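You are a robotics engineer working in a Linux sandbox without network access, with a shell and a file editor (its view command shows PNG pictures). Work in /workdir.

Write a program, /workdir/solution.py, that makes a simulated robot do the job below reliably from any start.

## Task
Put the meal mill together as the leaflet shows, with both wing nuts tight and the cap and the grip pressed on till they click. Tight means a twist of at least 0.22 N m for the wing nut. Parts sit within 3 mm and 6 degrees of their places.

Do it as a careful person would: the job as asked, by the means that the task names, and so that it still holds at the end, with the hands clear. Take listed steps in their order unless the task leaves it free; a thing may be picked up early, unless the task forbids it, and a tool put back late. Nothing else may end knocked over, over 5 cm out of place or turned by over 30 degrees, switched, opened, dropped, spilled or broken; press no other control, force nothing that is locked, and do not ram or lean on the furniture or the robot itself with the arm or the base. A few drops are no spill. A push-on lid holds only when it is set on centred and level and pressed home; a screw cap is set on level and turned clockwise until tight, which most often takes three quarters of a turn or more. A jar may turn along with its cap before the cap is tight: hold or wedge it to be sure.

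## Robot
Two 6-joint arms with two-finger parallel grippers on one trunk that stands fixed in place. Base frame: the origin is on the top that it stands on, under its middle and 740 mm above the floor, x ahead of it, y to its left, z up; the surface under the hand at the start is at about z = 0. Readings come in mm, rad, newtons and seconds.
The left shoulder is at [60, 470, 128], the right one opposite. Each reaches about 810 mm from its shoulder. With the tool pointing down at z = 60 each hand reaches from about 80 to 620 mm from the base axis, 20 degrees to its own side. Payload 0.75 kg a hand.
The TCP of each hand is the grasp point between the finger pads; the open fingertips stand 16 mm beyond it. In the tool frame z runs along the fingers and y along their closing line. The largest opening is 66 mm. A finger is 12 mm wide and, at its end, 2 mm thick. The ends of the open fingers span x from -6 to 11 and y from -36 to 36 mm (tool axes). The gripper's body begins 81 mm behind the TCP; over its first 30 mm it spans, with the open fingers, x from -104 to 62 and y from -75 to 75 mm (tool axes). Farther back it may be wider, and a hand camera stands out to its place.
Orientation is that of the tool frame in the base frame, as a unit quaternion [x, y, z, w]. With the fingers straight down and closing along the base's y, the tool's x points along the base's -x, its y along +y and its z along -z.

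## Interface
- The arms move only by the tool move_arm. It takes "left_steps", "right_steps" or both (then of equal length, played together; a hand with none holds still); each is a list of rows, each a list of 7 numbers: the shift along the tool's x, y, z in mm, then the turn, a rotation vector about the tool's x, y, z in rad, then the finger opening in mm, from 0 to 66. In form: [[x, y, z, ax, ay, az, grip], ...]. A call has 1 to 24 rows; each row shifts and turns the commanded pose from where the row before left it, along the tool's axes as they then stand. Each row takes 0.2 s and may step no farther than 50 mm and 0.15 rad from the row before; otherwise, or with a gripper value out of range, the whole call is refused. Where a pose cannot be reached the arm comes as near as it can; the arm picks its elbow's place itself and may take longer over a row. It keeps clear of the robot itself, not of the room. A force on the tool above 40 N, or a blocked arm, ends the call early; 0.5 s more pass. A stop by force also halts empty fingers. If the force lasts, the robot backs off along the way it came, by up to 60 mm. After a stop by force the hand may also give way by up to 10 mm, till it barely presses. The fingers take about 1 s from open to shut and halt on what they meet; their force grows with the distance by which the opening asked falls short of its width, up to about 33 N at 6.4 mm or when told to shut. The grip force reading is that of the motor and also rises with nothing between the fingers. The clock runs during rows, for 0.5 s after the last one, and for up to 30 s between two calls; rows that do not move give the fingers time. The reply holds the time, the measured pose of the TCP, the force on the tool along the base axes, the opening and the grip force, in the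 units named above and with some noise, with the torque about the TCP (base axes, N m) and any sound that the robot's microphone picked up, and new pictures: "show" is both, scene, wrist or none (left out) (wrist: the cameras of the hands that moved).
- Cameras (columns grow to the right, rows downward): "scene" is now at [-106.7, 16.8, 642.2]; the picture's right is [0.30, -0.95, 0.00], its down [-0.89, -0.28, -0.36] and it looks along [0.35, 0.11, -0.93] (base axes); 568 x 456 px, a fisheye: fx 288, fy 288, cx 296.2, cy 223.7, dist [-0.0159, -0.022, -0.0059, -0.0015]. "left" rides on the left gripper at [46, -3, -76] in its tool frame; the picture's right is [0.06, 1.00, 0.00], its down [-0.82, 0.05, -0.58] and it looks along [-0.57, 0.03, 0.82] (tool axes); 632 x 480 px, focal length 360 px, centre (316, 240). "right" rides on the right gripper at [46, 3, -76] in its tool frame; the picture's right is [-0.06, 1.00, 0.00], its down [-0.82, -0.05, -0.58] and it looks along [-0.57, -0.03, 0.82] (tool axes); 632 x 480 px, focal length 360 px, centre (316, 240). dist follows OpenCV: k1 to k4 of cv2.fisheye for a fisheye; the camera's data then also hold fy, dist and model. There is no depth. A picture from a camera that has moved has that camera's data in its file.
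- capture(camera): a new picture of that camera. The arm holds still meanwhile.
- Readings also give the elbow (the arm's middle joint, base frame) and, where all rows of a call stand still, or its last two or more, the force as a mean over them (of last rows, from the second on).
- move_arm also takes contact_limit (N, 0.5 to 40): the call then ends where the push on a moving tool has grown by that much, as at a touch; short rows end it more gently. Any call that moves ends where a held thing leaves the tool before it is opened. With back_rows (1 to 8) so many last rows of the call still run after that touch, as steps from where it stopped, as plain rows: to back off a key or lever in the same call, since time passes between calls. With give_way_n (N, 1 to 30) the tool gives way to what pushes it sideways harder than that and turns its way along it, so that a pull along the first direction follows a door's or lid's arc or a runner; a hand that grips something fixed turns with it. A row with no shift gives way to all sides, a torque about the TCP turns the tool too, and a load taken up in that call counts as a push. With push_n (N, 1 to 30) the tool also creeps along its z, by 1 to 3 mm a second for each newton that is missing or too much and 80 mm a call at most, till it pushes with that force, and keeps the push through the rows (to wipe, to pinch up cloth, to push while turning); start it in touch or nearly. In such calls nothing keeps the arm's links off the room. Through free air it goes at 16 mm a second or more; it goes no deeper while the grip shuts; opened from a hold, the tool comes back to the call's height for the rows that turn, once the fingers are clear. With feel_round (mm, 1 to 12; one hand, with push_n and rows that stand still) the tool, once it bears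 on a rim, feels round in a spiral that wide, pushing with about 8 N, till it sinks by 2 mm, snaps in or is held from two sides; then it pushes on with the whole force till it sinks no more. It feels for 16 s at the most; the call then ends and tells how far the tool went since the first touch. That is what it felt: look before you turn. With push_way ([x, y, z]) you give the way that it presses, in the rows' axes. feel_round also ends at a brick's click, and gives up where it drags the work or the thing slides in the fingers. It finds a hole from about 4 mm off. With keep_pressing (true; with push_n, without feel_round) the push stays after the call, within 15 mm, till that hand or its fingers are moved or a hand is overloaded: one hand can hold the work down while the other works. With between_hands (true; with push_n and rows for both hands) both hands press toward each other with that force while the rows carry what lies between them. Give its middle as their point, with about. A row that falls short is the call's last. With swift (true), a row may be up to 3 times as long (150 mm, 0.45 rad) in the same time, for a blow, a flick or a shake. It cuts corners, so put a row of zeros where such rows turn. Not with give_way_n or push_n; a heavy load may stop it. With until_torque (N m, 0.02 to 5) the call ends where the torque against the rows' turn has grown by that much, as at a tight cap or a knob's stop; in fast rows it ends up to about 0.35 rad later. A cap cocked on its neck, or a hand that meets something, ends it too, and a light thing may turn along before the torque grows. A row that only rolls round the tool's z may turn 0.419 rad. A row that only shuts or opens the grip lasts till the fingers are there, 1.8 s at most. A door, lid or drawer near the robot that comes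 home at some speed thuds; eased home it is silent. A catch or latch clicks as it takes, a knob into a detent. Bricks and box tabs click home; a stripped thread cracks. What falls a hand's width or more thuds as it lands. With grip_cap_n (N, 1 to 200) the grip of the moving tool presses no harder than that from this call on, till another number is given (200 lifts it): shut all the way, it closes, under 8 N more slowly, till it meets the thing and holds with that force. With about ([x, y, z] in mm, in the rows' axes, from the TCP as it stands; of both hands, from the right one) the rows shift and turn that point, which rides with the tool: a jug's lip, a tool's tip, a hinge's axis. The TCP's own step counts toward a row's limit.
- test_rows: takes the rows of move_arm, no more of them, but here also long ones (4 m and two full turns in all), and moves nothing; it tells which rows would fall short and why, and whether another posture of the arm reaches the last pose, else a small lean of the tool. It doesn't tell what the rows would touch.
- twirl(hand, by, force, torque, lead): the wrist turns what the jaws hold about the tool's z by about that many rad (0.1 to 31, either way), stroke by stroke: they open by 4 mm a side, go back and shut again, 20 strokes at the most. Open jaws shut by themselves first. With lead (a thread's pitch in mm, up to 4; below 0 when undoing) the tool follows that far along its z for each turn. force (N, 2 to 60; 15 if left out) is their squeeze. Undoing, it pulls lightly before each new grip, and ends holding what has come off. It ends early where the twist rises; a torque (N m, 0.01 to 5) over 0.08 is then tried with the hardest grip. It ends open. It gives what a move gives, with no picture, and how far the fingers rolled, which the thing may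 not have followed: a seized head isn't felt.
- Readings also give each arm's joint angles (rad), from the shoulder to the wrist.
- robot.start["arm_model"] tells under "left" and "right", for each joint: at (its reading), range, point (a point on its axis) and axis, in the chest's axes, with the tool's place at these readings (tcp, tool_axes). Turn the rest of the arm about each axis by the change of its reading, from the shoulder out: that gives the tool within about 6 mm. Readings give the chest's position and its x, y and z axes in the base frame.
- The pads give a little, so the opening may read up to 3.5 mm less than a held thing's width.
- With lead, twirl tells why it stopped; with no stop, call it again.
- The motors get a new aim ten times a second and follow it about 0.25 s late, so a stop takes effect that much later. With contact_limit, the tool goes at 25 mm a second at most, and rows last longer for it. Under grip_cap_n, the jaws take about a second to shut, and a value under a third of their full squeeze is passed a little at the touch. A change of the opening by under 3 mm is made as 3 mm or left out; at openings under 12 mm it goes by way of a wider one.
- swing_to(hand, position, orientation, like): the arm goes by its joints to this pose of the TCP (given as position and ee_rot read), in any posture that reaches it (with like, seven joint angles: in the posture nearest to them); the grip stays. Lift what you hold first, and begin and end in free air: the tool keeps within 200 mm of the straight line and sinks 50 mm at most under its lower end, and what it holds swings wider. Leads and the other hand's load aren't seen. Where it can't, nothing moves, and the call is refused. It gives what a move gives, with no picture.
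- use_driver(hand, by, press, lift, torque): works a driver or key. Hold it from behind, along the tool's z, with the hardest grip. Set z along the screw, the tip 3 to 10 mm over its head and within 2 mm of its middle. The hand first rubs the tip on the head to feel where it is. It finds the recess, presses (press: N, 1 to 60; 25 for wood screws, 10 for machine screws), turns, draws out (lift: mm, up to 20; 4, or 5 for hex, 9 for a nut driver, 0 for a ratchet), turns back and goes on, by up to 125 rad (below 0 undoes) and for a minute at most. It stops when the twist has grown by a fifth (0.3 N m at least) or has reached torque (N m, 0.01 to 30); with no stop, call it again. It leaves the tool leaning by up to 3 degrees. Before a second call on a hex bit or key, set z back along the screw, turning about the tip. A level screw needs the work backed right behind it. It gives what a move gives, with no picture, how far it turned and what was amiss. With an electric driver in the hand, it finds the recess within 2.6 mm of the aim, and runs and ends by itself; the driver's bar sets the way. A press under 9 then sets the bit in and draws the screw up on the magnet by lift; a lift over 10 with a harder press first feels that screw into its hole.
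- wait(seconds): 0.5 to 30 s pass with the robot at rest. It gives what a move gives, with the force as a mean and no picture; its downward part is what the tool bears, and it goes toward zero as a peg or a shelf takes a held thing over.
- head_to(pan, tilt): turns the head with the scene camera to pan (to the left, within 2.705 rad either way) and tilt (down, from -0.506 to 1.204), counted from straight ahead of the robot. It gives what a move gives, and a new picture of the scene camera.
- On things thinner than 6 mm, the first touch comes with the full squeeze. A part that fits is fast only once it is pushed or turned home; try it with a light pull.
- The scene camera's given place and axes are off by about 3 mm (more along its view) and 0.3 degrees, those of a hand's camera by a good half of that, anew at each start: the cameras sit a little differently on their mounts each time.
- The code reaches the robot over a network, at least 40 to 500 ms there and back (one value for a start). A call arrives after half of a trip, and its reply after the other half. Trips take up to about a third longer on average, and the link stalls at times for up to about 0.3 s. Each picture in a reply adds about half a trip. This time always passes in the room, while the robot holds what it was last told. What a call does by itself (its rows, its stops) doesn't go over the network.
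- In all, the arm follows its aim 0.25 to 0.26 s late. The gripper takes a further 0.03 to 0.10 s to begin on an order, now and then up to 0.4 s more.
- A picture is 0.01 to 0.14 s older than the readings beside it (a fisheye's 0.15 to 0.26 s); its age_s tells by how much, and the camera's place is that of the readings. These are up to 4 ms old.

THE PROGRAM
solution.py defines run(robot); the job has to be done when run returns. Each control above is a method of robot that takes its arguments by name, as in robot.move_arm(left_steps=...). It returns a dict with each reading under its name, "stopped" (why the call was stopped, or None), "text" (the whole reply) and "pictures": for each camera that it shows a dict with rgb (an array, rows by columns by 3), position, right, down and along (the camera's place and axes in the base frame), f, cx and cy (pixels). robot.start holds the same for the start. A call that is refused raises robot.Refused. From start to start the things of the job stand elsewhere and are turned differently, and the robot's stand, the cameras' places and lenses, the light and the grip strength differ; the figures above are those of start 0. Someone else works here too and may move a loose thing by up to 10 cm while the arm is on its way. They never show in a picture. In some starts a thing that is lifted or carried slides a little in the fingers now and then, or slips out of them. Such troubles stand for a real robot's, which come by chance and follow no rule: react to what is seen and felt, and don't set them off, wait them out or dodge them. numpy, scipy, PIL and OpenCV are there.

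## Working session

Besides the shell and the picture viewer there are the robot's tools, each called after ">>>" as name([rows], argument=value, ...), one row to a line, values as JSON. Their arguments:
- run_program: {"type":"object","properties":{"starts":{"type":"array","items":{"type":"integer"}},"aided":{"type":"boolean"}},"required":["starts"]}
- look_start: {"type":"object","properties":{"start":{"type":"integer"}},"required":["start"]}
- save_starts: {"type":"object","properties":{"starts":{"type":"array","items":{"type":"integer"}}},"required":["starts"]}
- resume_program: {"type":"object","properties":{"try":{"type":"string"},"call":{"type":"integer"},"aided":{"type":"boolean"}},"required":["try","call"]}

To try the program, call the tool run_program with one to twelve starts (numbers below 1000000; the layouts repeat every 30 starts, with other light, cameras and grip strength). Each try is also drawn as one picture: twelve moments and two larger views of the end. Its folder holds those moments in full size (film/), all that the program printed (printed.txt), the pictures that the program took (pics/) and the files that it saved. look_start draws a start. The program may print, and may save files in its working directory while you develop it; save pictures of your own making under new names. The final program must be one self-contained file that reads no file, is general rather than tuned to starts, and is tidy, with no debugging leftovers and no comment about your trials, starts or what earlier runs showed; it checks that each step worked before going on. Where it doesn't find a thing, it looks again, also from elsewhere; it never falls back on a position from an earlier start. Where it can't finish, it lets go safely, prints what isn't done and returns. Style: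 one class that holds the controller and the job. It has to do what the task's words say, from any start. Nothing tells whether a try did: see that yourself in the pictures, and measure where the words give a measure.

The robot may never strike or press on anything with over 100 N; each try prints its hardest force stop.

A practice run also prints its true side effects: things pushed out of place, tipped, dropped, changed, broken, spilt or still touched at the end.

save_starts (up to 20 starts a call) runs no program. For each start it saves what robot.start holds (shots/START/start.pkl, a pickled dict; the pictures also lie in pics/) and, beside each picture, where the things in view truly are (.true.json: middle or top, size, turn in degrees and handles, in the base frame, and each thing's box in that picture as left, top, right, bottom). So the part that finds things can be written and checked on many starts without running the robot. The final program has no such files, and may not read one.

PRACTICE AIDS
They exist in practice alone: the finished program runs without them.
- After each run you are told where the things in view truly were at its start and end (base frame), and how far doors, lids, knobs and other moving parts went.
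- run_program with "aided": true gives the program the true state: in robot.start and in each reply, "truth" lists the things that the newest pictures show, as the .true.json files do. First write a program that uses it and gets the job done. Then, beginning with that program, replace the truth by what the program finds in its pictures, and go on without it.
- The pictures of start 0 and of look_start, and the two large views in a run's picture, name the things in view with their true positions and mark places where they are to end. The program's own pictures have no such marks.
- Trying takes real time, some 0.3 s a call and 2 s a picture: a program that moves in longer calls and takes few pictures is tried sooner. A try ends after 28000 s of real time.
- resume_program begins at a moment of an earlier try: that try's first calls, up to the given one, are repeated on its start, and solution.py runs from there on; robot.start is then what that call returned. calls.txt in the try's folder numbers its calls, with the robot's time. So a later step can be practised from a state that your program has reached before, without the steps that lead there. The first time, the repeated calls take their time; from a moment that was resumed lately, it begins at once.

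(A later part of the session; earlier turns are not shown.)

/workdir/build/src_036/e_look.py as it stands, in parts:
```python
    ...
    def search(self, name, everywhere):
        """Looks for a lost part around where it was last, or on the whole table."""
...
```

View /workdir/view/a.png

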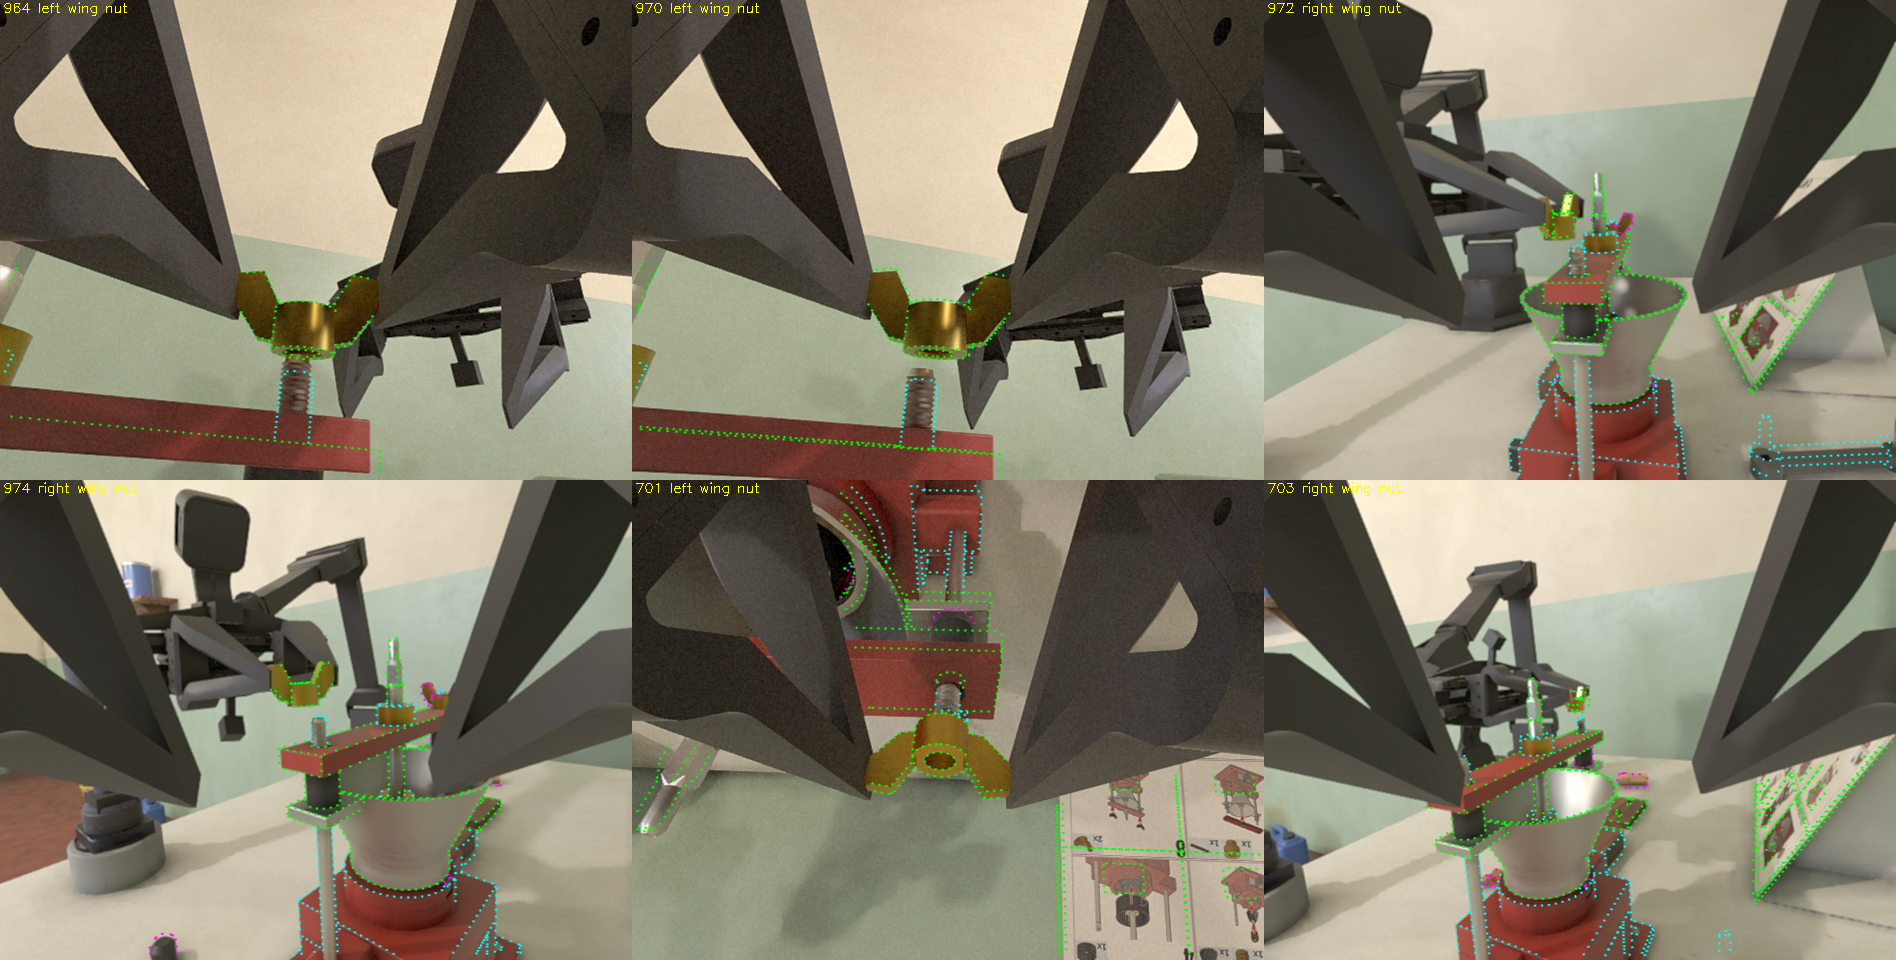

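```bash
cd /workdir && cat src/c_see.py
```

```text
# -------------------------------------------------------------------------- pictures
# A view keeps its layers as small integers: the image in hundredths of a grey level, and
# its edges and colours in 255ths.

DIM = 4000.0


def camera_pose(picture):
    pose = shift(*picture['position'])
    pose[:3, :3] = Rotation.from_matrix(np.c_[picture['right'], picture['down'], picture['along']]).as_matrix()
    return pose


def project(view, points):
    """The pixels of points that are given in the camera's frame."""
    if view.dist is None:
        return points[..., :2] / points[..., 2:] * view.focal + view.centre
    angle = np.arctan2(norm(points[..., :2], axis=-1, keepdims=True), points[..., 2:])
    radius = angle * np.polyval([*view.dist[::-1], 1], angle**2)
    return unit(points[..., :2]) * radius * view.focal + view.centre


def pixels_of(view, points):
    return project(view, placed(inv(view.pose), points))


def ground(view, pixels, z=0.0):
    """Where the rays through some pixels meet the level z."""
    flat = (np.asarray(pixels, float) - view.centre) / view.focal
    if view.dist is not None:
        angle = radius = norm(flat, axis=-1, keepdims=True)
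        for _ in range(8):
            angle = np.minimum(radius / np.polyval([*view.dist[::-1], 1], angle**2), 1.5)
        flat = unit(flat) * np.tan(angle)
    rays = np.concatenate([flat, np.ones_like(flat[..., :1])], -1) @ view.pose[:3, :3].T
    return view.pose[:3, 3] + rays * (z - view.pose[2, 3]) / np.minimum(rays[..., 2:], -1e-6)


def in_picture(view, pixels, border=4):
    size = np.array(view.image.shape[1::-1])
    return ((pixels >= border) & (pixels < size - border - 1)).all(-1)


def facing(mesh, pose):
    """The triangles that face the camera, of a mesh posed in the camera's frame."""
    triangles = placed(pose, mesh.corners)[mesh.triangles]
    a, b, c = triangles.transpose(1, 0, 2)
    return triangles[((np.cross(b - a, c - a) * a).sum(1) < 0) & (triangles[..., 2].min(1) > 1)]


def hidden(points, triangles):
    """Which points lie behind any of the triangles, both in the camera's frame."""
    out = np.zeros(len(points), bool)
    if not len(points):
        return out
    spots, flat = points[:, :2] / points[:, 2:], triangles[..., :2] / triangles[..., 2:]
    near = ((flat.max(1) > spots.min(0)) & (flat.min(1) < spots.max(0))).all(1)
    flat, depths = flat[near], triangles[near, :, 2]
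    low, high, x, y = flat.min(1), flat.max(1), spots[:, :1], spots[:, 1:]
    i, j = np.nonzero((x > low[:, 0]) & (x < high[:, 0]) & (y > low[:, 1]) & (y < high[:, 1]))
    d = flat[j] - spots[i, None]
    share = d[:, [1, 2, 0], 0] * d[:, [2, 0, 1], 1] - d[:, [1, 2, 0], 1] * d[:, [2, 0, 1], 0]
    share /= share.sum(1, keepdims=True) - 1e-18
    depth = 1 / ((share / depths[j]).sum(1) + 1e-12)
    out[i[(share.min(1) >= 0) & (depth < points[i, 2] - 0.7)]] = True
    return out


def outline(view, mesh, pose, screens=(), spacing=3.0):
    """Points along the edges that a camera sees of a mesh, with their pixels and normals."""
    seen = inv(view.pose) @ pose
    starts, ends = placed(seen, mesh.corners)[mesh.edges.T]
    front = (mesh.normals @ seen[:3, :3].T * starts[:, None]).sum(2) < 0
    shown = (front[:, 0] != front[:, 1]) | (mesh.sharp & front.all(1))
    edge = np.nonzero(shown & (starts[:, 2] > 5) & (ends[:, 2] > 5))[0]
    lengths = norm(project(view, starts[edge]) - project(view, ends[edge]), axis=1).clip(1e-6, 900)
    marks = np.arange(spacing / 2, lengths.sum(), spacing)
    which = np.searchsorted(lengths.cumsum(), marks)
    edge, share = edge[which], 1 - (lengths.cumsum()[which] - marks) / lengths[which]
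    points = starts[edge] + (ends - starts)[edge] * share[:, None]
    bare = ~hidden(points, facing(mesh, seen))
    keep = np.nonzero(bare & in_picture(view, project(view, points)))[0]
    if screens:
        keep = keep[~hidden(points[keep], np.concatenate(screens))]
    edge, share, points = edge[keep], share[keep], points[keep]
    pixels = project(view, points)
    along = unit(project(view, points + 0.1 * unit(ends - starts)[edge]) - pixels)
    return Record(points=placed(inv(seen), points), pixels=pixels, edge=edge, share=share,
                  outward=unit(mesh.normals[edge].sum(1)), normals=along[:, ::-1] * (-1, 1), shown=len(keep) / max(1, bare.sum()))


def find_edges(view, line, reach):
    """For each point of an outline the likeliest edge across it, and that edge's weight."""
    steps = np.arange(-reach - 1, reach + 1.01, 0.5)
    across = line.pixels[:, None] + steps[:, None] * line.normals[:, None]
    along = (line.normals[:, ::-1] * (1, -1))[:, None]
    colours = sum(cv2.remap(view.image, (across + k * along).astype(np.float32), None, cv2.INTER_LINEAR,
                            borderMode=cv2.BORDER_REPLICATE) / np.float32(3) for k in (-1.5, 0, 1.5))
    slope = 100 * norm(colours[:, 2:] - colours[:, :-2], axis=2) / (colours[:, 1:-1].mean(2) + DIM)
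    before, here, after, steps = slope[:, :-2], slope[:, 1:-1], slope[:, 2:], steps[2:-2]
    merit = (here >= before) * (here > after) * np.sqrt(here) * np.exp(-0.5 * (steps / (0.6 * reach)) ** 2)
    best = np.arange(len(merit)), merit.argmax(1)
    curve = np.minimum(before[best] - 2 * here[best] + after[best], -1e-6)
    offset = np.clip(steps[best[1]] + 0.25 * (before[best] - after[best]) / curve, -reach, reach)
    weight = np.clip((here[best] - 2.5) / 8, 0, 1) * (merit[best] > 0)
    return line.pixels + offset[:, None] * line.normals, weight


def loose(item, sigma, pivot=None, anchor=None):
    """Lets refine move a thing or a view away from anchor: sigma holds for the axes of the frame pivot."""
    pivot = shift(*item.pose[:3, 3]) if pivot is None else pivot
    rest = inv(pivot) @ (item.pose if anchor is None else anchor)
    return Record(item=item, pivot=pivot, rest=rest, step=step_of(inv(pivot) @ item.pose @ inv(rest)),
                  sigma=np.maximum(sigma, 1e-6))


def refine(views, things, freedoms, reaches=(6, 4, 3, 2, 2), screens=(), focus=None, search=0):
    """Moves the loose things and views till the things' outlines lie on the pictures' edges.

    Edges near the point focus count most. With search, each outline is first sought as a
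    whole within so many pixels. Each thing is left with its count of outline points and
    the share of them that fit.
    """
    prior = np.concatenate([free.sigma for free in freedoms]) ** -2.0
    for whole, reach in [(True, search)] * (search > 0) + [(False, reach) for reach in reaches]:
        matches = []
        for view in views:
            faces = [(t, facing(t.kind.mesh, inv(view.pose) @ t.pose)) for t in (*things, *screens)]
            for thing in things:
                covers = [f for t, f in faces if t is not thing]
                line = outline(view, thing.kind.mesh, thing.pose, [*view.screens, *covers],
                               max(3.0, 1.4 * scale_at(view, thing.pose[:3, 3])))
                if whole:
                    offset, score = best_shift(view, thing.kind, thing.pose, reach, covers)
                    matches.append((view, thing, line, line.pixels + offset, np.full(len(line.pixels), score)))
                elif len(line.points):
                    matches.append((view, thing, line, *find_edges(view, line, reach)))
        scale = max(0.5, reach / 4)
        for _ in range(3):
            for thing in things:
                thing.count = thing.hits = 0
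            normal, pull = np.diag(prior), prior * np.concatenate([free.step for free in freedoms])
            for view, thing, line, goal, weight in matches:
                world = placed(thing.pose, line.points)
                miss = ((pixels_of(view, world + np.r_[np.zeros((1, 3)), 0.01 * np.eye(3)][:, None]) - goal)
                        * line.normals).sum(2)
                miss, slope = miss[0], (miss[1:] - miss[0]).T / 0.01
                jacobian = np.zeros((len(miss), len(freedoms), 6))
                for i, free in enumerate(freedoms):
                    if free.item is thing or free.item is view:
                        push = slope @ free.pivot[:3, :3] * (1 if free.item is thing else -1)
                        lever = placed(inv(free.pivot), world) - free.step[:3]
                        jacobian[:, i] = np.c_[push, np.cross(lever, push)]
                jacobian = jacobian.reshape(len(miss), len(prior))
                trust = weight / (1 + (miss / scale) ** 2) ** 2 / (3 * scale**2)
                if focus is not None:
                    trust /= 1 + (norm(world - focus, axis=1) / 60) ** 2
                # Blur makes a thing look a little thicker or thinner, which tells nothing of its place.
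                swell = (slope * (line.outward @ thing.pose[:3, :3].T)).sum(1)
                weighted = trust[:, None] * (jacobian - np.outer(swell, (trust * swell) @ jacobian)
                                             / (trust @ swell**2 + 0.12**-2))
                normal += weighted.T @ jacobian
                pull += weighted.T @ miss
                thing.count += len(miss)
                thing.hits += weight[abs(miss) < 0.9].sum()
            for free, change in zip(freedoms, np.linalg.solve(normal, pull).reshape(-1, 6)):
                free.step = free.step - change
                free.item.pose = free.pivot @ nudge(free.step) @ free.rest
    for thing in things:
        thing.fit = thing.hits / max(thing.count, 20)


WAYS_IN = (((6, 4, 3, 2), 0), ((20, 14, 10, 7, 5, 3, 2), 0), ((7, 5, 3, 2), 22))


def improve(views, thing, sigma, pivot, hops, screens=()):
    """Refits a thing from each of some hops away, to get it off edges that are not its own.

    A hop is a step in the frame pivot, or an angle about the thing's own axis.
    """
    first, best = thing.pose, Record(merit=-np.inf)
    for number, hop in enumerate([None] * len(WAYS_IN) + hops):
        if hop is None:
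            thing.pose = first
        else:
            thing.pose = pivot @ nudge(hop) @ inv(pivot) @ best.pose if np.ndim(hop) else best.pose @ rz(hop)
        reaches, search = WAYS_IN[number] if hop is None else ((9, 5, 3, 2), 0)
        refine(views, [thing], [loose(thing, sigma, pivot, first)], reaches, screens, search=search)
        count = count if number else thing.count
        moved = placed(thing.pose, thing.kind.mesh.corners) - placed(first, thing.kind.mesh.corners)
        merit = 2 * thing.hits / (thing.count + count + 20) - 0.002 * norm(moved, axis=1).mean()
        if merit > best.merit + 0.01:
            best = Record(**{**vars(thing), 'merit': merit})
    thing.pose, thing.fit, thing.hits, thing.count = best.pose, best.fit, best.hits, best.count


def find_slid(views, load, pinch, sigma, screens):
    """Moves a load to where it has slid or swung in the fingers, if that fits better. Returns whether it does."""
    slid = Record(**vars(load))
    starts = [pinch @ shift(z=z) @ ry(tilt) @ inv(pinch) @ load.pose
              for z in (-5, 0, 5) for tilt in np.linspace(-0.6, 0.6, 13)]
    locate(views, slid, starts, 8, (3, 3, 3, 0.05, 0.05, 0.05), level=False, keep=5)
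    improve(views, slid, sigma, pinch, hops_for(load.kind, (4, 0.06)), screens)
    better = slid.hits / (slid.count + load.count + 20) > load.hits / (2 * load.count + 20) + 0.03
    if better:
        load.pose, load.fit = slid.pose, slid.fit
    return better


def hops_for(kind, *steps):
    """Hops both ways along (axis, size) steps, and turns for a kind that is not round."""
    turns = [] if kind.order == ROUND else np.array([13, 8, 4]) / max(kind.radius, 30)
    return [sign * hop for hop in (*(np.eye(6)[axis] * size for axis, size in steps), *turns) for sign in (1, -1)]


def edge_map(image):
    """For each pixel the direction of its edge, as a vector of twice the angle."""
    gx, gy = (cv2.Sobel(image, cv2.CV_32F, *way) / 8 for way in ((1, 0), (0, 1)))
    xx, xy, yy = (gx * gx).sum(2), (gx * gy).sum(2), (gy * gy).sum(2)
    strength = np.clip((100 * np.sqrt(xx + yy) / (image.mean(2, np.float32) + DIM) - 2.5) / 10, 0, 1)
    weight = 255 * strength / (np.hypot(xx - yy, 2 * xy) + 0.01)
    return cv2.GaussianBlur(np.dstack([(xx - yy) * weight, 2 * xy * weight]), (0, 0), 0.8).round().astype(np.int16)


def silhouette(view, triangles):
    """The mask that some triangles, in the camera's frame, cover in the picture."""
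    mask = np.zeros(view.image.shape[:2], np.uint8)
    for corners in np.round(project(view, triangles).clip(-2000, 2000) * 16).astype(np.int32):
        cv2.fillConvexPoly(mask, corners, 1, shift=4)
    return mask


def best_shift(view, kind, pose, reach, covers=()):
    """The shift in pixels at which a thing at this pose matches the picture best, and how well.

    The match counts the edges and, for a kind that has a colour, how that fills it.
    """
    line = outline(view, kind.mesh, pose, [*view.screens, *covers], spacing=2.0)
    if len(line.pixels) < 12:
        return np.zeros(2), 0.0
    spots = np.round(line.pixels).astype(int)
    low, size = spots.min(0) - 4, np.ptp(spots, axis=0) + 9
    nx, ny = line.normals.T
    pattern = np.zeros((size[1], size[0], 3), np.float32)
    np.add.at(pattern, tuple((spots - low).T[::-1]), np.c_[nx * nx - ny * ny, 2 * nx * ny, 0 * nx] / len(nx))

    def window(layer, grow):
        return cv2.warpAffine(layer, np.c_[np.eye(2), grow - low], tuple(map(int, size + 2 * grow)))

    layers = np.dstack([window(view.edges, reach), window(view.colours.get(kind.colour, view.clear), reach)])
    if kind.colour:
        mask, clear = window(silhouette(view, facing(kind.paint, inv(view.pose) @ pose)), 0), window(view.clear, 0)
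        inside = cv2.erode(mask, np.ones((3, 3))) * clear
        around = (cv2.dilate(mask, np.ones((7, 7))) - mask) * clear
        pattern[..., 2] = inside / (inside.sum() + 1) - around / (around.sum() + 1)
        pattern *= np.float32([0.62, 0.62, 0.38])
    scores = cv2.matchTemplate(layers / np.float32(255), pattern, cv2.TM_CCORR)
    y, x = np.unravel_index(scores.argmax(), scores.shape)
    return np.array([x - reach, y - reach], float), max(0.0, scores[y, x]) * min(1.0, line.shown / 0.6) ** 0.5


def above(values, limit, softness=0.08):
    return np.clip((values - limit) / softness + 0.5, 0, 1)


def colour_maps(image, clear, table):
    """How well each pixel matches each of the things' colours, judged against the table's."""
    colour = (image + np.float32(300)) / np.float32(table + 300)
    value = colour.max(2)
    coarse = cv2.resize(np.where(clear > 0, value, 1), None, fx=0.1, fy=0.1, interpolation=cv2.INTER_AREA)
    value /= cv2.resize(percentile_filter(coarse, 70, 21).clip(0.6, 1.5), value.shape[::-1])
    green, blue = colour[..., 1] / colour[..., 0], colour[..., 2] / colour[..., 1]
    grey = above(green + 0.35 * (0.38 - value).clip(0), 0.87) * above(blue, 0.82)
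    warm = above(green, 0.56) * above(0.9, green)
    maps = {'dark': grey * above(0.58, value, 0.25), 'steel': grey * above(0.86, value, 0.2),
            'gold': above(green, 0.56) * above(0.6, blue, 0.14), 'red': above(0.56, green),
            'wood': warm * above(blue, 0.54) * above(0.84, blue) * above(value, 0.58, 0.2),
            'brown': warm * above(blue, 0.66) * above(0.8, value, 0.2)}
    return {name: (255 * match * clear).astype(np.uint8) for name, match in maps.items()}


def scale_at(view, point):
    """Pixels per mm."""
    return view.focal / norm(point - view.pose[:3, 3])


def middle_of(thing):
    return placed(thing.pose, thing.kind.middle)


def match(views, kind, pose, reach=0):
    """How well a thing at this pose suits the views, from 0 to about 1."""
    return np.mean([best_shift(view, kind, pose, reach)[1] for view in views])


def agreement(view, mesh, pose):
    """How much of a mesh's outline at this pose the picture bears out, less how much it does not."""
    line = outline(view, mesh, pose, view.screens, 2.0)
    (nx, ny), (x, y) = line.normals.T, np.round(line.pixels).astype(int).T
    return ((view.edges[y, x] / 255 * np.c_[nx * nx - ny * ny, 2 * nx * ny]).sum(1).clip(-0.1, 0.35) - 0.03).sum()


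def best_turn(views, thing):
    """Turns a thing about its own axis to where its lugs, ears or corners suit the views best."""
    kind = thing.kind
    poses = thing.pose @ rz(np.arange(0, 2 * pi / kind.order, min(0.1, 2.0 / kind.radius)))
    thing.pose = max(poses, key=lambda pose: sum(agreement(view, kind.mesh, pose) for view in views))


def locate(views, thing, starts, reach, sigma, level=True, keep=2, slack=0.0):
    """Tries a thing near each of the start poses and leaves it where it suits the views best.

    From a start it may shift by reach mm: on its level, or else across the first view.
    The other views may be out by about slack mm; they are returned as they then stand.
    """
    view, kind, trials = views[0], thing.kind, []
    for pose in starts:
        middle = placed(pose, kind.middle)
        scale = scale_at(view, middle)
        offset, score = best_shift(view, kind, pose, int(reach * scale))
        moved = (ground(view, pixels_of(view, middle) + offset, middle[2]) - middle if level
                 else view.pose[:3, :2] @ offset / scale)
        trials.append((score, shift(*moved) @ pose))
    results, axes = [], []
    for _, pose in sorted(trials, key=lambda trial: -trial[0]):
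        alike = [axis @ pose[:3, 2] for axis in axes if abs(axis[2] - pose[2, 2]) < 0.5]
        if sum(same > 0 for same in alike) >= keep or len(alike) > keep:
            continue
        thing.pose, seen = pose, [view, *(Record(**vars(other)) for other in views[1:])]
        axes.append(pose[:3, 2])
        eased = [loose(other, (slack, slack, slack, 0, 0, 0)) for other in seen[1:] if slack]
        refine(seen, [thing], [loose(thing, sigma, shift(*middle_of(thing))), *eased], (6, 4, 3, 2),
               search=int(4 * slack * scale))
        strain = sum(norm(free.step) ** 2 for free in eased) / (30 * slack**2 + 1e-9)
        results.append((np.sqrt(match(seen, kind, thing.pose) * thing.fit) / (1 + strain), thing.fit, thing.pose, seen))
    thing.score, thing.fit, thing.pose, seen = max(results, key=lambda result: result[0])
    return seen


def resting_poses(kind, x, y, z=0.0, step=20, rests=None):
    """The ways that a thing can rest with its middle over a spot, in turns of step degrees."""
    poses = []
    for rest in rests or kind.rests:
        span = 360 // kind.order if abs(rest[2, 2]) > 0.9 else 360
        poses += [shift(x, y, z) @ rz(radians(yaw)) @ rest for yaw in range(0, span, step)]
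    return poses


def leaning_poses(thing, rises=(6, 12, 20)):
    """A thing's pose, and those in which it leans on something with one side."""
    middle, corners, poses = shift(*middle_of(thing)), thing.kind.mesh.corners, [thing.pose]
    for rise, heading in product(rises, radians(np.arange(0, 360, 45))):
        pose = middle @ rz(heading) @ ry(rise / (2 * thing.kind.radius)) @ rz(-heading) @ inv(middle) @ thing.pose
        poses.append(shift(z=placed(thing.pose, corners)[:, 2].min() - placed(pose, corners)[:, 2].min()) @ pose)
    return poses


CELL = 3.0


def sample(view, layer, points):
    """The values of a layer of the picture at a grid of points; 0 outside of it."""
    seen = placed(inv(view.pose), points)
    return cv2.remap(np.float32(layer), np.float32(project(view, seen)), None, cv2.INTER_LINEAR) * (seen[..., 2] > 1)


def cover(view, thing, level=-1.0):
    """Where a thing, or what it has above a level, shows in a picture, with a small margin."""
    triangles = facing(thing.kind.mesh, inv(view.pose) @ thing.pose)
    triangles = triangles[placed(view.pose, triangles)[..., 2].max(1) > level]
    return cv2.dilate(silhouette(view, triangles), np.ones((7, 7))) > 0


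def explain(view, thing):
    """Takes a known thing's edges and its colour out of a picture."""
    view.edges[cover(view, thing, 10)] = 0
    whole = cover(view, thing)
    for colour in ('dark', 'steel') if thing.kind.colour in ('dark', 'steel') else (thing.kind.colour,):
        view.colours[colour][whole] = 0


def colour_vote(views, colour, points):
    """For a grid of points, the share of the views that show a colour there."""
    total, weights = 0.0, 0.1
    for view in views:
        rays = view.pose[:3, 3] - points
        weight = (unit(rays)[..., 2] - 0.4).clip(0, 1) * (400 / norm(rays, axis=-1)) ** 2
        total = total + weight * sample(view, view.colours[colour] * view.open, points) / 255
        weights = weights + weight * sample(view, view.open, points)
    return (total / weights).astype(np.float32)


def footprint(kind, pose):
    """A pattern of cells around a thing's middle: what it covers from above, less a band around that."""
    half = int(kind.radius / CELL) + 4
    mask = np.zeros((2 * half + 1,) * 2, np.uint8)
    corners = (placed(pose, kind.mesh.corners) - placed(pose, kind.middle))[:, 1::-1] / CELL + half
    for triangle in np.round(corners * 16).astype(np.int32)[kind.mesh.triangles]:
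        cv2.fillConvexPoly(mask, triangle, 1, shift=4)
    band = cv2.dilate(mask, np.ones((7, 7))) - cv2.dilate(mask, np.ones((3, 3)))
    return (mask / mask.sum() - 0.7 * band / band.sum()).astype(np.float32)


def likely_spots(kind, votes, cells, count):
    """The points at which a kind's footprint, as it could rest, suits any of the votes best."""
    best = np.max([cv2.filter2D(vote, -1, footprint(kind, pose), borderType=cv2.BORDER_CONSTANT)
                   for pose in resting_poses(kind, 0, 0, step=15) for vote in votes], axis=0)
    found = []
    while len(found) < count and best.max() > 0.12:
        at = np.unravel_index(best.argmax(), best.shape)
        found.append(np.append(cells[at], placed(kind.rests[0], kind.middle)[2]))
        best[norm(cells - cells[at], axis=-1) < 12 + kind.radius / 2] = 0
    return found
```

```bash
cd /workdir && cat tools/devjob.py | cut -c1-260; cat tools/sight_test.py; cat tools/mock.py; cat tools/ck.py
```

```text
from dev import *
import io
NAME={'meal pan':'pan','mill shaft':'shaft','feed worm':'worm','crank grip':'grip','shaft cap':'cap'}
def truth_things(start):
    seen={}
    for c in ('scene','left','right'):
        for t in json.load(open(f'/workdir/shots/{start%30}/pics/000_{c}.true.json'))['things']: seen[(t['name'],tuple(t['centre']))]=t
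    return list(seen.values())
def truth_pose(t):
    n=NAME.get(t['name'],t['name']);K=KINDS[n];c=np.array(t['centre'])
    yaw=radians(t['yaw'])+(pi/2 if n in('bridge','hopper') else 0)
    if t['tilt']<20: R=rz(yaw)
    elif t['tilt']>160: R=rz(yaw)@ry(pi)
    else: R=rz(yaw)@rx(radians(90 if n!='grip' else 87))@rz(-pi/2)
    return n,shift(*c)@R@shift(*-K.middle)
def new(n,T): return Record(name=n,kind=KINDS[n],pose=T,seated=False)
def keep_outs(M): return [new('leaflet',M),new('tin',M@shift(268,-490))]
def from_truth(L):
    out=[]
    for t in L:
        if t['name'] in('peg board','shaft block','bridge rest'): continue
        n,T=truth_pose(t);out.append(new(n,T))
        if n=='shaft': out.append(new('block',T@shift(30,0,-6)@rz(pi/2)))
        if n=='bridge': out.append(new('rest',T@shift(0,0,-12)))
    return out
def start_no(): return int(os.getcwd().split('start')[-1].split('_')[0])
class Saver(pickle.Pickler):
    def persistent_id(self,o):
        if isinstance(o,Record):
            for n,k in KINDS.items():
                if k is o: return n
class Loader(pickle.Unpickler):
    def persistent_load(self,n): return KINDS[n]
def save(o,f):
    with open(f,'wb') as h: Saver(h).dump(o)
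def load(f): return Loader(open(f,'rb')).load()
class Spy:
    "counts and logs the calls"
    def __init__(self,robot,job): self.r=robot;self.start=robot.start;self.Refused=robot.Refused;self.job=job;self.n=0;self.limit=1e9;self.truth=None;self.log=[];self.spent=0
    def __getattr__(self,name):
        f=getattr(self.r,name)
        def call(**k):
            if self.n>self.limit: self.limit+=60;raise RuntimeError('call limit')
            t=time.time();r=f(**k);self.spent+=time.time()-t;self.n+=1;self.last=r
            if r.get('truth'): self.truth=r['truth']
            if name not in('capture','test_rows'):
                self.log.append(dict(n=self.n,name=name,args=k,reply={a:b for a,b in r.items() if a not in('pictures','truth') and (a!='text' or r['stopped'] or r.get('heard'))},aim={h:a.aim for h,a in self.job.arms.items()},lag={h:a.lag for h,a in self.job.ar
                extra=[l for l in r['text'].split('\n') if any(w in l.lower() for w in('heard','click','snap','thud','sound','felt','feel','crack','as far as','twist','slid'))]
                if r['stopped'] or extra: self.job.say('   [%d %s] %s %s'%(self.n,name,r['stopped'],' | '.join(extra)[:400]))
            return r
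        return call
class Logged:
    "keeps every view, with the things as they were believed, for later study"
    tag=''
    def setup(self):
        self.robot=Spy(self.robot,self);self.views=[];self.t0=time.time();self.out=open('log.txt','w')
    def say(self,*a): print(*a,file=self.out,flush=True)
    def look(self,camera):
        v=super().look(camera);r=self.robot.last
        v.rgb=r['pictures'][camera]['rgb'];v.tag=self.tag;v.truth=r.get('truth');v.n=self.robot.n;v.pose0=v.pose;v.table=self.table_colour[camera]
        v.before=[(t.name,t.pose,t.seated) for t in self.things];self.pending=getattr(self,'pending',[])+[v]
        if self.tag=='prepare': self.flush()
        return v
    def flush(self,keep=False):
        os.makedirs('v',exist_ok=True)
        for v in getattr(self,'pending',[]):
            d={k:x for k,x in vars(v).items() if k not in('image','edges','clear','colours','rgb','open')};d['after']=[(t.name,t.pose,t.seated) for t in self.things]
            d['png']=cv2.imencode('.png',v.rgb)[1];pickle.dump(d,open('v/%04d.pkl'%v.n,'wb'));del v.rgb
        self.pending=[]
    def report(self,what,thing,ref):
        e=step_of(inv(ref)@thing.pose);e[:3]=ref[:3,:3]@e[:3];e[3:]=np.degrees(ref[:3,:3]@e[3:])
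        V=[v.n for v in getattr(self,'pending',[])];self.flush()
        self.say('  %4d %-22s d=%s r=%s fit %.2f sc %.2f open %s %s'%(self.robot.n,what,e[:3].round(1),e[3:].round(1),getattr(thing,'fit',0),getattr(thing,'score',0),[round(a.opening,1) for a in self.arms.values()],V or ''))
    def true(self,names):
        T=getattr(self.robot,'truth',None)
        if isinstance(T,dict): T=T['things']
        if isinstance(T,list): self.say('      TRUE',' ; '.join('%s %s y%d t%d'%(t['name'],np.round(t['centre']).astype(int),t['yaw'],t['tilt']) for t in T if NAME.get(t['name'],t['name']) in names and t['centre'][2]>24))
    def survey(self,views):
        V=super().survey(views)
        if not hasattr(self,'views_n'): self.views_n=[v.n for v in V];self.view_poses=[v.pose for v in V];self.say('misfit',len(self.misfit),np.sqrt((self.misfit**2).mean(0)),'views',len(V))
        self.flush();return V
    def check_truth(self):
        import find_test;self.found=[];bad,sc,ex=find_test.check(self,'start%d'%start_no());self.say('FOUND bad',bad,'missing',self.missing())
    def search(self,name,everywhere):
        self.say('  SEARCH',name,everywhere);super().search(name,everywhere);self.flush();self.say('   got',[(t.name,middle_of(t).round(),round(float(t.score),2)) for t in self.all_named(name) if not t.seated],'missing',self.missing())
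    def misplaced(self):
        r=super().misplaced();self.say('  misplaced',[t.name for t in r]);return r
    def peek(self,hand,thing):
        if self.robot.start.get('truth'): self.true((thing.name,'crank'))
    def sight(self,hand,*a,**k):
        V=super().sight(hand,*a,**k);T=self.turning_parts()
        self.say('      views',[(round(float(np.degrees(np.arctan2(*v.pose[1::-1,2])))),round(float(np.degrees(np.arcsin(-v.pose[2,2]))))) for v in V],'shaft lean %s yaw %.0f'%(np.degrees(T[0].pose[:2,2]).round(1),np.degrees(np.arctan2(*T[0].pose[1::-1,0]))%90
    def screw(self,thing,most):
        r=super().screw(thing,most);self.true((thing.name,'bridge'));self.say('  tight',r,'most',most);return r
    def shove(self,thing):
        b=middle_of(thing);super().shove(thing);self.say('  SHOVE',thing.name,b.round(),middle_of(thing).round())
    def check_pan(self):
        self.say('  CHECK PAN');super().check_pan();self.true(('pan',))
    def recover(self,thing):
        self.say('  RECOVER',thing.name);r=super().recover(thing);self.say('  recovered',r);return r
    def put_away(self,move):
        self.say('  PUT AWAY');return super().put_away(move)
    def insert(self,step,move):
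        r=super().insert(step,move);self.true((step.name,'shaft','crank'));return r
    def inspect(self,thing):
        b=thing.pose;n=thing.name;r=super().inspect(thing);self.report('inspect %s%s'%(n,'' if r else ' NO '+thing.name),thing,b);return r
    def plan(self,thing,step=None,without=()):
        t=time.time();m=super().plan(thing,step,without)
        if len(without): return m
        self.say('  plan',thing.name,'NONE' if m is None else '%s pitch %d final %s moves %d drop %.0f to %s'%(m.hand,round(np.degrees(np.arctan2(-m.grip.pose[2,0],-m.grip.pose[2,2]))),m.final,m.moves,m.drop,m.goal[:3,3].round()),'%.1fs'%(time.time()-t));retur
    def travel(self,hand,goal,*a,**k):
        r=super().travel(hand,goal,*a,**k)
        if not r: self.say('  travel failed',hand,np.round(goal,2))
        return r
    def checkpoint(self,name):
        self.flush();d={k:v for k,v in vars(self).items() if k not in('robot','views','out','pending','reply','t0','found')}
        save(dict(state=d,n=self.robot.n),f'ck_{name}.pkl');pickle.dump(self.robot.log,open('calls.pkl','wb'))
        self.say('CHECKPOINT',name,'call',self.robot.n,'real %.0f (robot %.0f) clock %.0f'%(time.time()-self.t0,self.robot.spent,self.reply['clock']))
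    def restore(self,f):
        D=load(f);self.floor=0.0;vars(self).update(D['state']);self.robot.n=D['n'];self.reply=self.robot.start
def load_view(run,n):
    if not os.path.isdir(run): run=glob.glob(f'/workdir/runs/{run}*')[0]
    v=Record(**pickle.load(open(f'{run}/v/{n:04d}.pkl','rb')));v.rgb=cv2.imdecode(v.png,1)
    v.image=cv2.GaussianBlur(100*v.rgb.astype(np.uint16),(0,0),0.7);v.clear=np.ones(v.image.shape[:2],np.uint8)
    if v.table.max()<300: v.table=v.table*100
    for s in v.screens: v.clear*=1-silhouette(v,s)
    v.edges=edge_map(v.image)*v.clear[...,None];v.colours=colour_maps(v.image,v.clear,v.table);return v
"sight_test.py run ck name own,side[,side] ... : replays sights"
from devjob import *
run,ck,name=sys.argv[1:4];d=glob.glob(f'/workdir/runs/{run}*')[0]
class A(Assembler):
    def look(self,c): return self.V[0]
    def side_views(self,*a): return self.V[1:]
ims=[]
for spec in sys.argv[4:]:
    a=A.__new__(A);vars(a).update(load(d+f'/ck_{ck}.pkl')['state'])
    a.V=V=[load_view(d,int(n)) for n in spec.split(',')]
    for arm in a.arms.values(): arm.trim=np.eye(4)
    p0=V[0].pose0
    for v in V: a.arms[v.camera].joints=v.joints;v.pose=a.pose_at(v.camera)@a.arms[v.camera].lens
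    h=V[0].camera;arm=a.arms[h];i=min((i for i,t in enumerate(a.things) if t.name==name and not t.seated),key=lambda i:norm(V[0].before[i][1][:3,3]-p0[:3,3]));t=a.things[i]
    arm.load=t;t.pose=V[0].pose@inv(p0)@V[0].before[i][1];arm.held=inv(a.pose_at(h))@t.pose
    t0=time.time();a.sight(h,t.pose[:3,3]);T=V[-1].truth or [];M=np.array([*np.round(a.mill.pose[:2,3]),0]);out=''
    tr={NAME.get(x['name'],x['name']):x for x in T};s=a.named('shaft')
    if name in tr and 'shaft' in tr: out='rel err %s'%((middle_of(t)-middle_of(s))-(np.array(tr[name]['centre'])-tr['shaft']['centre'])).round(1)+' true tilt %d %d yaw %d %d'%(tr[name]['tilt'],tr['shaft']['tilt'],tr[name]['yaw']%90,tr['shaft']['yaw']%90)
    print(spec,'%.1fs'%(time.time()-t0),'fit %.2f'%t.fit,'lean',np.degrees(t.pose[:2,2]).round(1),np.degrees(s.pose[:2,2]).round(1),'yaw %.0f %.0f'%tuple(np.degrees(np.arctan2(*x.pose[1::-1,0]))%90 for x in (t,s)),out,'z %.1f'%s.pose[2,3],'trim',step_of(arm.trim)[:3].round(1))
    ims+=[draw(v,[t,*[x for x in a.things if x.seated]],2,300,at=t.pose[:3,3]) for v in V[1:]]
mont(ims,'/workdir/view/a.png',6)
"a stand-in robot with perfect joints and a fixed picture, to catch exceptions"
from devjob import *
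class Mock:
    class Refused(Exception): pass
    def __init__(s,start): s.start=start;s.pose={h:reading_pose(start,h) for h in SIDE};s.open={h:66.0 for h in SIDE};s.a=None;s.width=0
    def reply(s):
        r=dict(stopped=None,text='',clock=0.0,pictures=s.start['pictures'])
        for h in SIDE:
            r[h+'_position']=s.pose[h][:3,3].tolist();r[h+'_ee_rot']=Rotation.from_matrix(s.pose[h][:3,:3]).as_quat().tolist()
            r[h+'_opening']=s.open[h];r[h+'_moment']=[0,0,0.1];r[h+'_wrist_force']=[0,0,1.0]
        return r
    def move_arm(s,**k):
        for h in SIDE:
            for row in k.get(h+'_steps',[]):
                assert np.isfinite(row).all() and norm(row[:3])<=50 and norm(row[3:6])<=0.15,row
                s.pose[h]=s.pose[h]@nudge(np.array(row[:6]));s.open[h]=max(row[6],s.width) if row[6]==0 else row[6]
        return s.reply()
    def swing_to(s,hand,position,orientation,like):
        s.pose[hand]=shift(*position);s.pose[hand][:3,:3]=Rotation.from_quat(orientation).as_matrix();return s.reply()
    def capture(s,camera): return s.reply()
    def head_to(s,**k): return s.reply()
    def wait(s,**k): return s.reply()
    def test_rows(s,**k): return {'text':''}
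class Dev(Logged,Assembler): pass
def mocked(run,ck):
    d=glob.glob('/workdir/runs/%s'%run)[0];s=int(d.split('start')[-1].split('_')[0])
    os.makedirs('/tmp/mock_start%d'%s,exist_ok=True);os.chdir('/tmp/mock_start%d'%s)
    m=Mock(pickle.load(open(f'/workdir/shots/{s%30}/start.pkl','rb')));a=Dev(m);a.setup();a.out=sys.stdout
    fresh={h:dict(vars(arm)) for h,arm in a.arms.items()}
    vars(a).update(load(f'{d}/ck_{ck}.pkl')['state'])
    for h,arm in a.arms.items():
        for k,v in fresh[h].items(): vars(arm).setdefault(k,v)
        arm.lag=np.zeros(6);arm.aim=m.pose[h]=forward(h,arm.joints)
    a.reply=m.reply();return a,m
from devjob import *
from plan_test import Fake,pitch_of
def from_ck(run,ck):
    d=glob.glob('/workdir/runs/%s'%run)[0];s=int(d.split('start')[-1].split('_')[0])
    r=pickle.load(open(f'/workdir/shots/{s%30}/start.pkl','rb'));a=Assembler(Fake(r))
    vars(a).update(load(f'{d}/ck_{ck}.pkl')['state']);return a
```

```bash
cd /workdir && cat > tools/sstat.py <<'E'
import sys,re,glob,collections,numpy as np
R=collections.defaultdict(list)
for f in sorted(glob.glob('/workdir/runs/%s*/log.txt'%sys.argv[1])):
    st=None;cur=None
    for l in open(f):
        if l.startswith('STAGE'): st=' '.join(l.split()[2:])
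        if ' plan ' in l and 'final True' in l:
            cur=dict(run=f.split('/')[-2],pitch=re.search(r'pitch (-?\d+)',l).group(1),fits=[],gates=[],n=None,ok=False);R[st].append(cur)
        if cur is None: continue
        if ' sighted ' in l: cur['fits'].append(float(re.search(r'fit (\S+)',l).group(1)));cur['n']=cur['n'] or int(l.split()[0])
        if ' gate ' in l: cur['gates'].append(float(re.search(r'short (\S+)',l).group(1)))
        if ' let go ' in l: cur['ok']=True
for st,L in R.items():
    L=[c for c in L if c['fits']]
    if not L: continue
    print('%-13s n %d sights %.1f gates %.1f fit %.2f'%(st,len(L),np.mean([len(c['fits']) for c in L]),np.mean([len(c['gates']) for c in L]),np.mean(sum((c['fits'] for c in L),[]))))
    for c in L:
        if len(c['fits'])>int(sys.argv[2]) or not c['ok']: print('     ',c['run'],c['n'],'pitch',c['pitch'],'ok' if c['ok'] else 'NO',c['fits'],c['gates'])
E
python tools/sstat.py 036 2
```

```text
pan           n 11 sights 1.6 gates 1.8 fit 0.59
      036_start2 141 pitch -8 NO [0.58, 0.58, 0.63, 0.55] [92.5, 92.2, 92.3, 92.5, 92.2, 92.6, 92.2, 92.0]
      036_start2 211 pitch -15 ok [0.61, 0.45, 0.52] [4.2, 8.4, 1.3]
      036_start29 112 pitch -8 ok [0.56, 0.57, 0.56] [0.3]
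shaft         n 10 sights 1.3 gates 1.3 fit 0.60
      036_start29 165 pitch 24 ok [0.56, 0.57, 0.54] [21.5, 0.1]
cone burr     n 10 sights 2.1 gates 3.8 fit 0.63
      036_start23 206 pitch 50 ok [0.69, 0.46, 0.64, 0.67] [1.7, 2.1, 81.3, 69.7, 0.4]
      036_start27 232 pitch 50 ok [0.55, 0.54, 0.56, 0.43, 0.52] [2.2, 10.1, -0.8, 111.4, 103.0, 48.7, 3.1]
worm          n 9 sights 1.7 gates 3.3 fit 0.68
      036_start26 307 pitch 40 ok [0.63, 0.63, 0.53] [0.8, 1.6, 63.7, 42.9, 0.7]
ring burr     n 10 sights 2.0 gates 2.2 fit 0.65
      036_start25 317 pitch 54 NO [0.73, 0.73, 0.74, 0.68, 0.68, 0.7, 0.76, 0.7] [8.9, 7.4, 9.4, 7.8, 9.8, 8.5, 9.7, 9.0]
hopper        n 9 sights 1.1 gates 2.2 fit 0.62
spacer        n 19 sights 1.4 gates 1.6 fit 0.62
      036_start19 378 pitch -43 NO [0.54, 0.7, 0.77, 0.62] [40.8, 39.9, 40.3, 40.7, 42.0, 39.5, 40.5, 32.3]
      036_start2 619 pitch 0 ok [0.63, 0.66, 0.6] [41.0, 23.3, 1.7]
bridge        n 10 sights 3.0 gates 5.6 fit 0.79
      036_start1 559 pitch -40 ok [0.76, 0.8, 0.8] [0.5, 20.3, 15.0, 0.4]
      036_start11 567 pitch -24 ok [0.82, 0.82, 0.81] [0.8, 7.5, 5.6, 24.4, 4.0, 33.7, 0.6]
      036_start19 572 pitch 0 NO [0.79, 0.82, 0.91, 0.88, 0.88] [-0.1, 21.7, 13.7, 21.1, 21.5, 21.2, 21.1, 21.1, 21.3]
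      036_start19 664 pitch -12 ok [0.78, 0.75, 0.83] [0.9, 21.4, 21.6, 3.5]
      036_start2 687 pitch -24 ok [0.83, 0.69, 0.66] [-0.5, 6.4, 4.9, 19.6, 19.8, 4.2, 1.7]
      036_start22 489 pitch 0 ok [0.76, 0.78, 0.75] [-0.3, 21.7, 21.8, 8.3, 0.9]
      036_start26 572 pitch -33 ok [0.83, 0.82, 0.75] [0.1, 14.1, 19.4, 33.9, 19.8, 3.7]
      036_start27 586 pitch -33 ok [0.7, 0.66, 0.74, 0.68] [0.1, 21.8, 23.6, 23.1, 24.3, 8.3, 4.6, 2.8]
bush          n 9 sights 2.6 gates 5.2 fit 0.73
      036_start19 745 pitch -33 ok [0.71, 0.91, 0.82, 0.99] [2.4, 1.8, 6.1, 5.6, 0.9]
      036_start2 809 pitch 50 ok [0.51, 0.69, 0.44, 0.46] [0.7, 0.8, 6.1, 6.4, 7.5, 0.9]
      036_start25 622 pitch -43 ok [0.82, 0.66, 0.65, 0.67, 0.73] [2.8, 1.3, 6.6, 6.7, 6.3, 6.2, 8.0, 8.2, 4.1, -0.3]
      036_start26 659 pitch -40 ok [0.88, 0.76, 0.68] [-1.3, -0.0, 6.7, 6.6, 1.3]
wing nut      n 21 sights 2.8 gates 2.8 fit 0.54
      036_start1 676 pitch -84 NO [0.66, 0.61, 0.64, 0.65] [6.6, 6.7, 4.6, 4.7, 4.3, 4.7, 4.6, 4.5]
      036_start1 942 pitch 84 NO [0.44, 0.45, 0.42, 0.59, 0.43, 0.35, 0.54, 0.46, 0.46, 0.34, 0.39] [10.3, 10.5, 10.2, 10.1, 10.7, 10.4, 9.7, 10.0]
      036_start1 1128 pitch 50 ok [0.42, 0.35, 0.43] [-1.2]
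      036_start19 1015 pitch -84 ok [0.45, 0.48, 0.5, 0.68, 0.52, 0.63, 0.62] [2.4, 2.9, 3.3, 6.4, 19.1, -3.2]
      036_start23 876 pitch -84 ok [0.67, 0.59, 0.7] [6.5, 6.5, 0.4]
      036_start25 939 pitch -84 NO [0.56, 0.69, 0.47, 0.66, 0.6, 0.49, 0.65] [8.6, 8.5, 2.9, 2.9, 8.3, 8.2, 5.7, 6.3]
      036_start27 747 pitch 47 ok [0.52, 0.43, 0.38, 0.52] [5.9, 6.0, -0.5]
setting ring  n 10 sights 1.4 gates 2.2 fit 0.64
      036_start27 1184 pitch -24 NO [0.52, 0.5] [-4.2, 13.2, 12.3]
crank         n 9 sights 2.0 gates 2.2 fit 0.67
      036_start1 1441 pitch 24 ok [0.62, 0.56, 0.51] [-1.0, 5.7, 2.2]
      036_start19 1358 pitch 0 ok [0.76, 0.72, 0.76] [0.1, 0.5]
      036_start27 1289 pitch -24 ok [0.59, 0.62, 0.68] [-1.6, 9.1, -2.0]
grip          n 9 sights 1.6 gates 1.2 fit 0.66
      036_start11 1212 pitch 62 ok [0.61, 0.82, 0.63] [23.9, 22.4, 0.3]
cap           n 9 sights 2.1 gates 2.3 fit 0.68
      036_start1 1561 pitch -40 ok [0.74, 0.49, 0.81, 0.5, 0.89, 0.57] [7.4, 7.2, 7.7, 7.7, 7.3, 7.6, 2.6]
      036_start26 1342 pitch -43 ok [0.7, 0.5, 0.68, 0.64] [7.5, 4.6, 3.5, 2.4]
      036_start27 1414 pitch -40 ok [0.67, 0.57, 0.59] [6.7, 6.7, 0.2]
```

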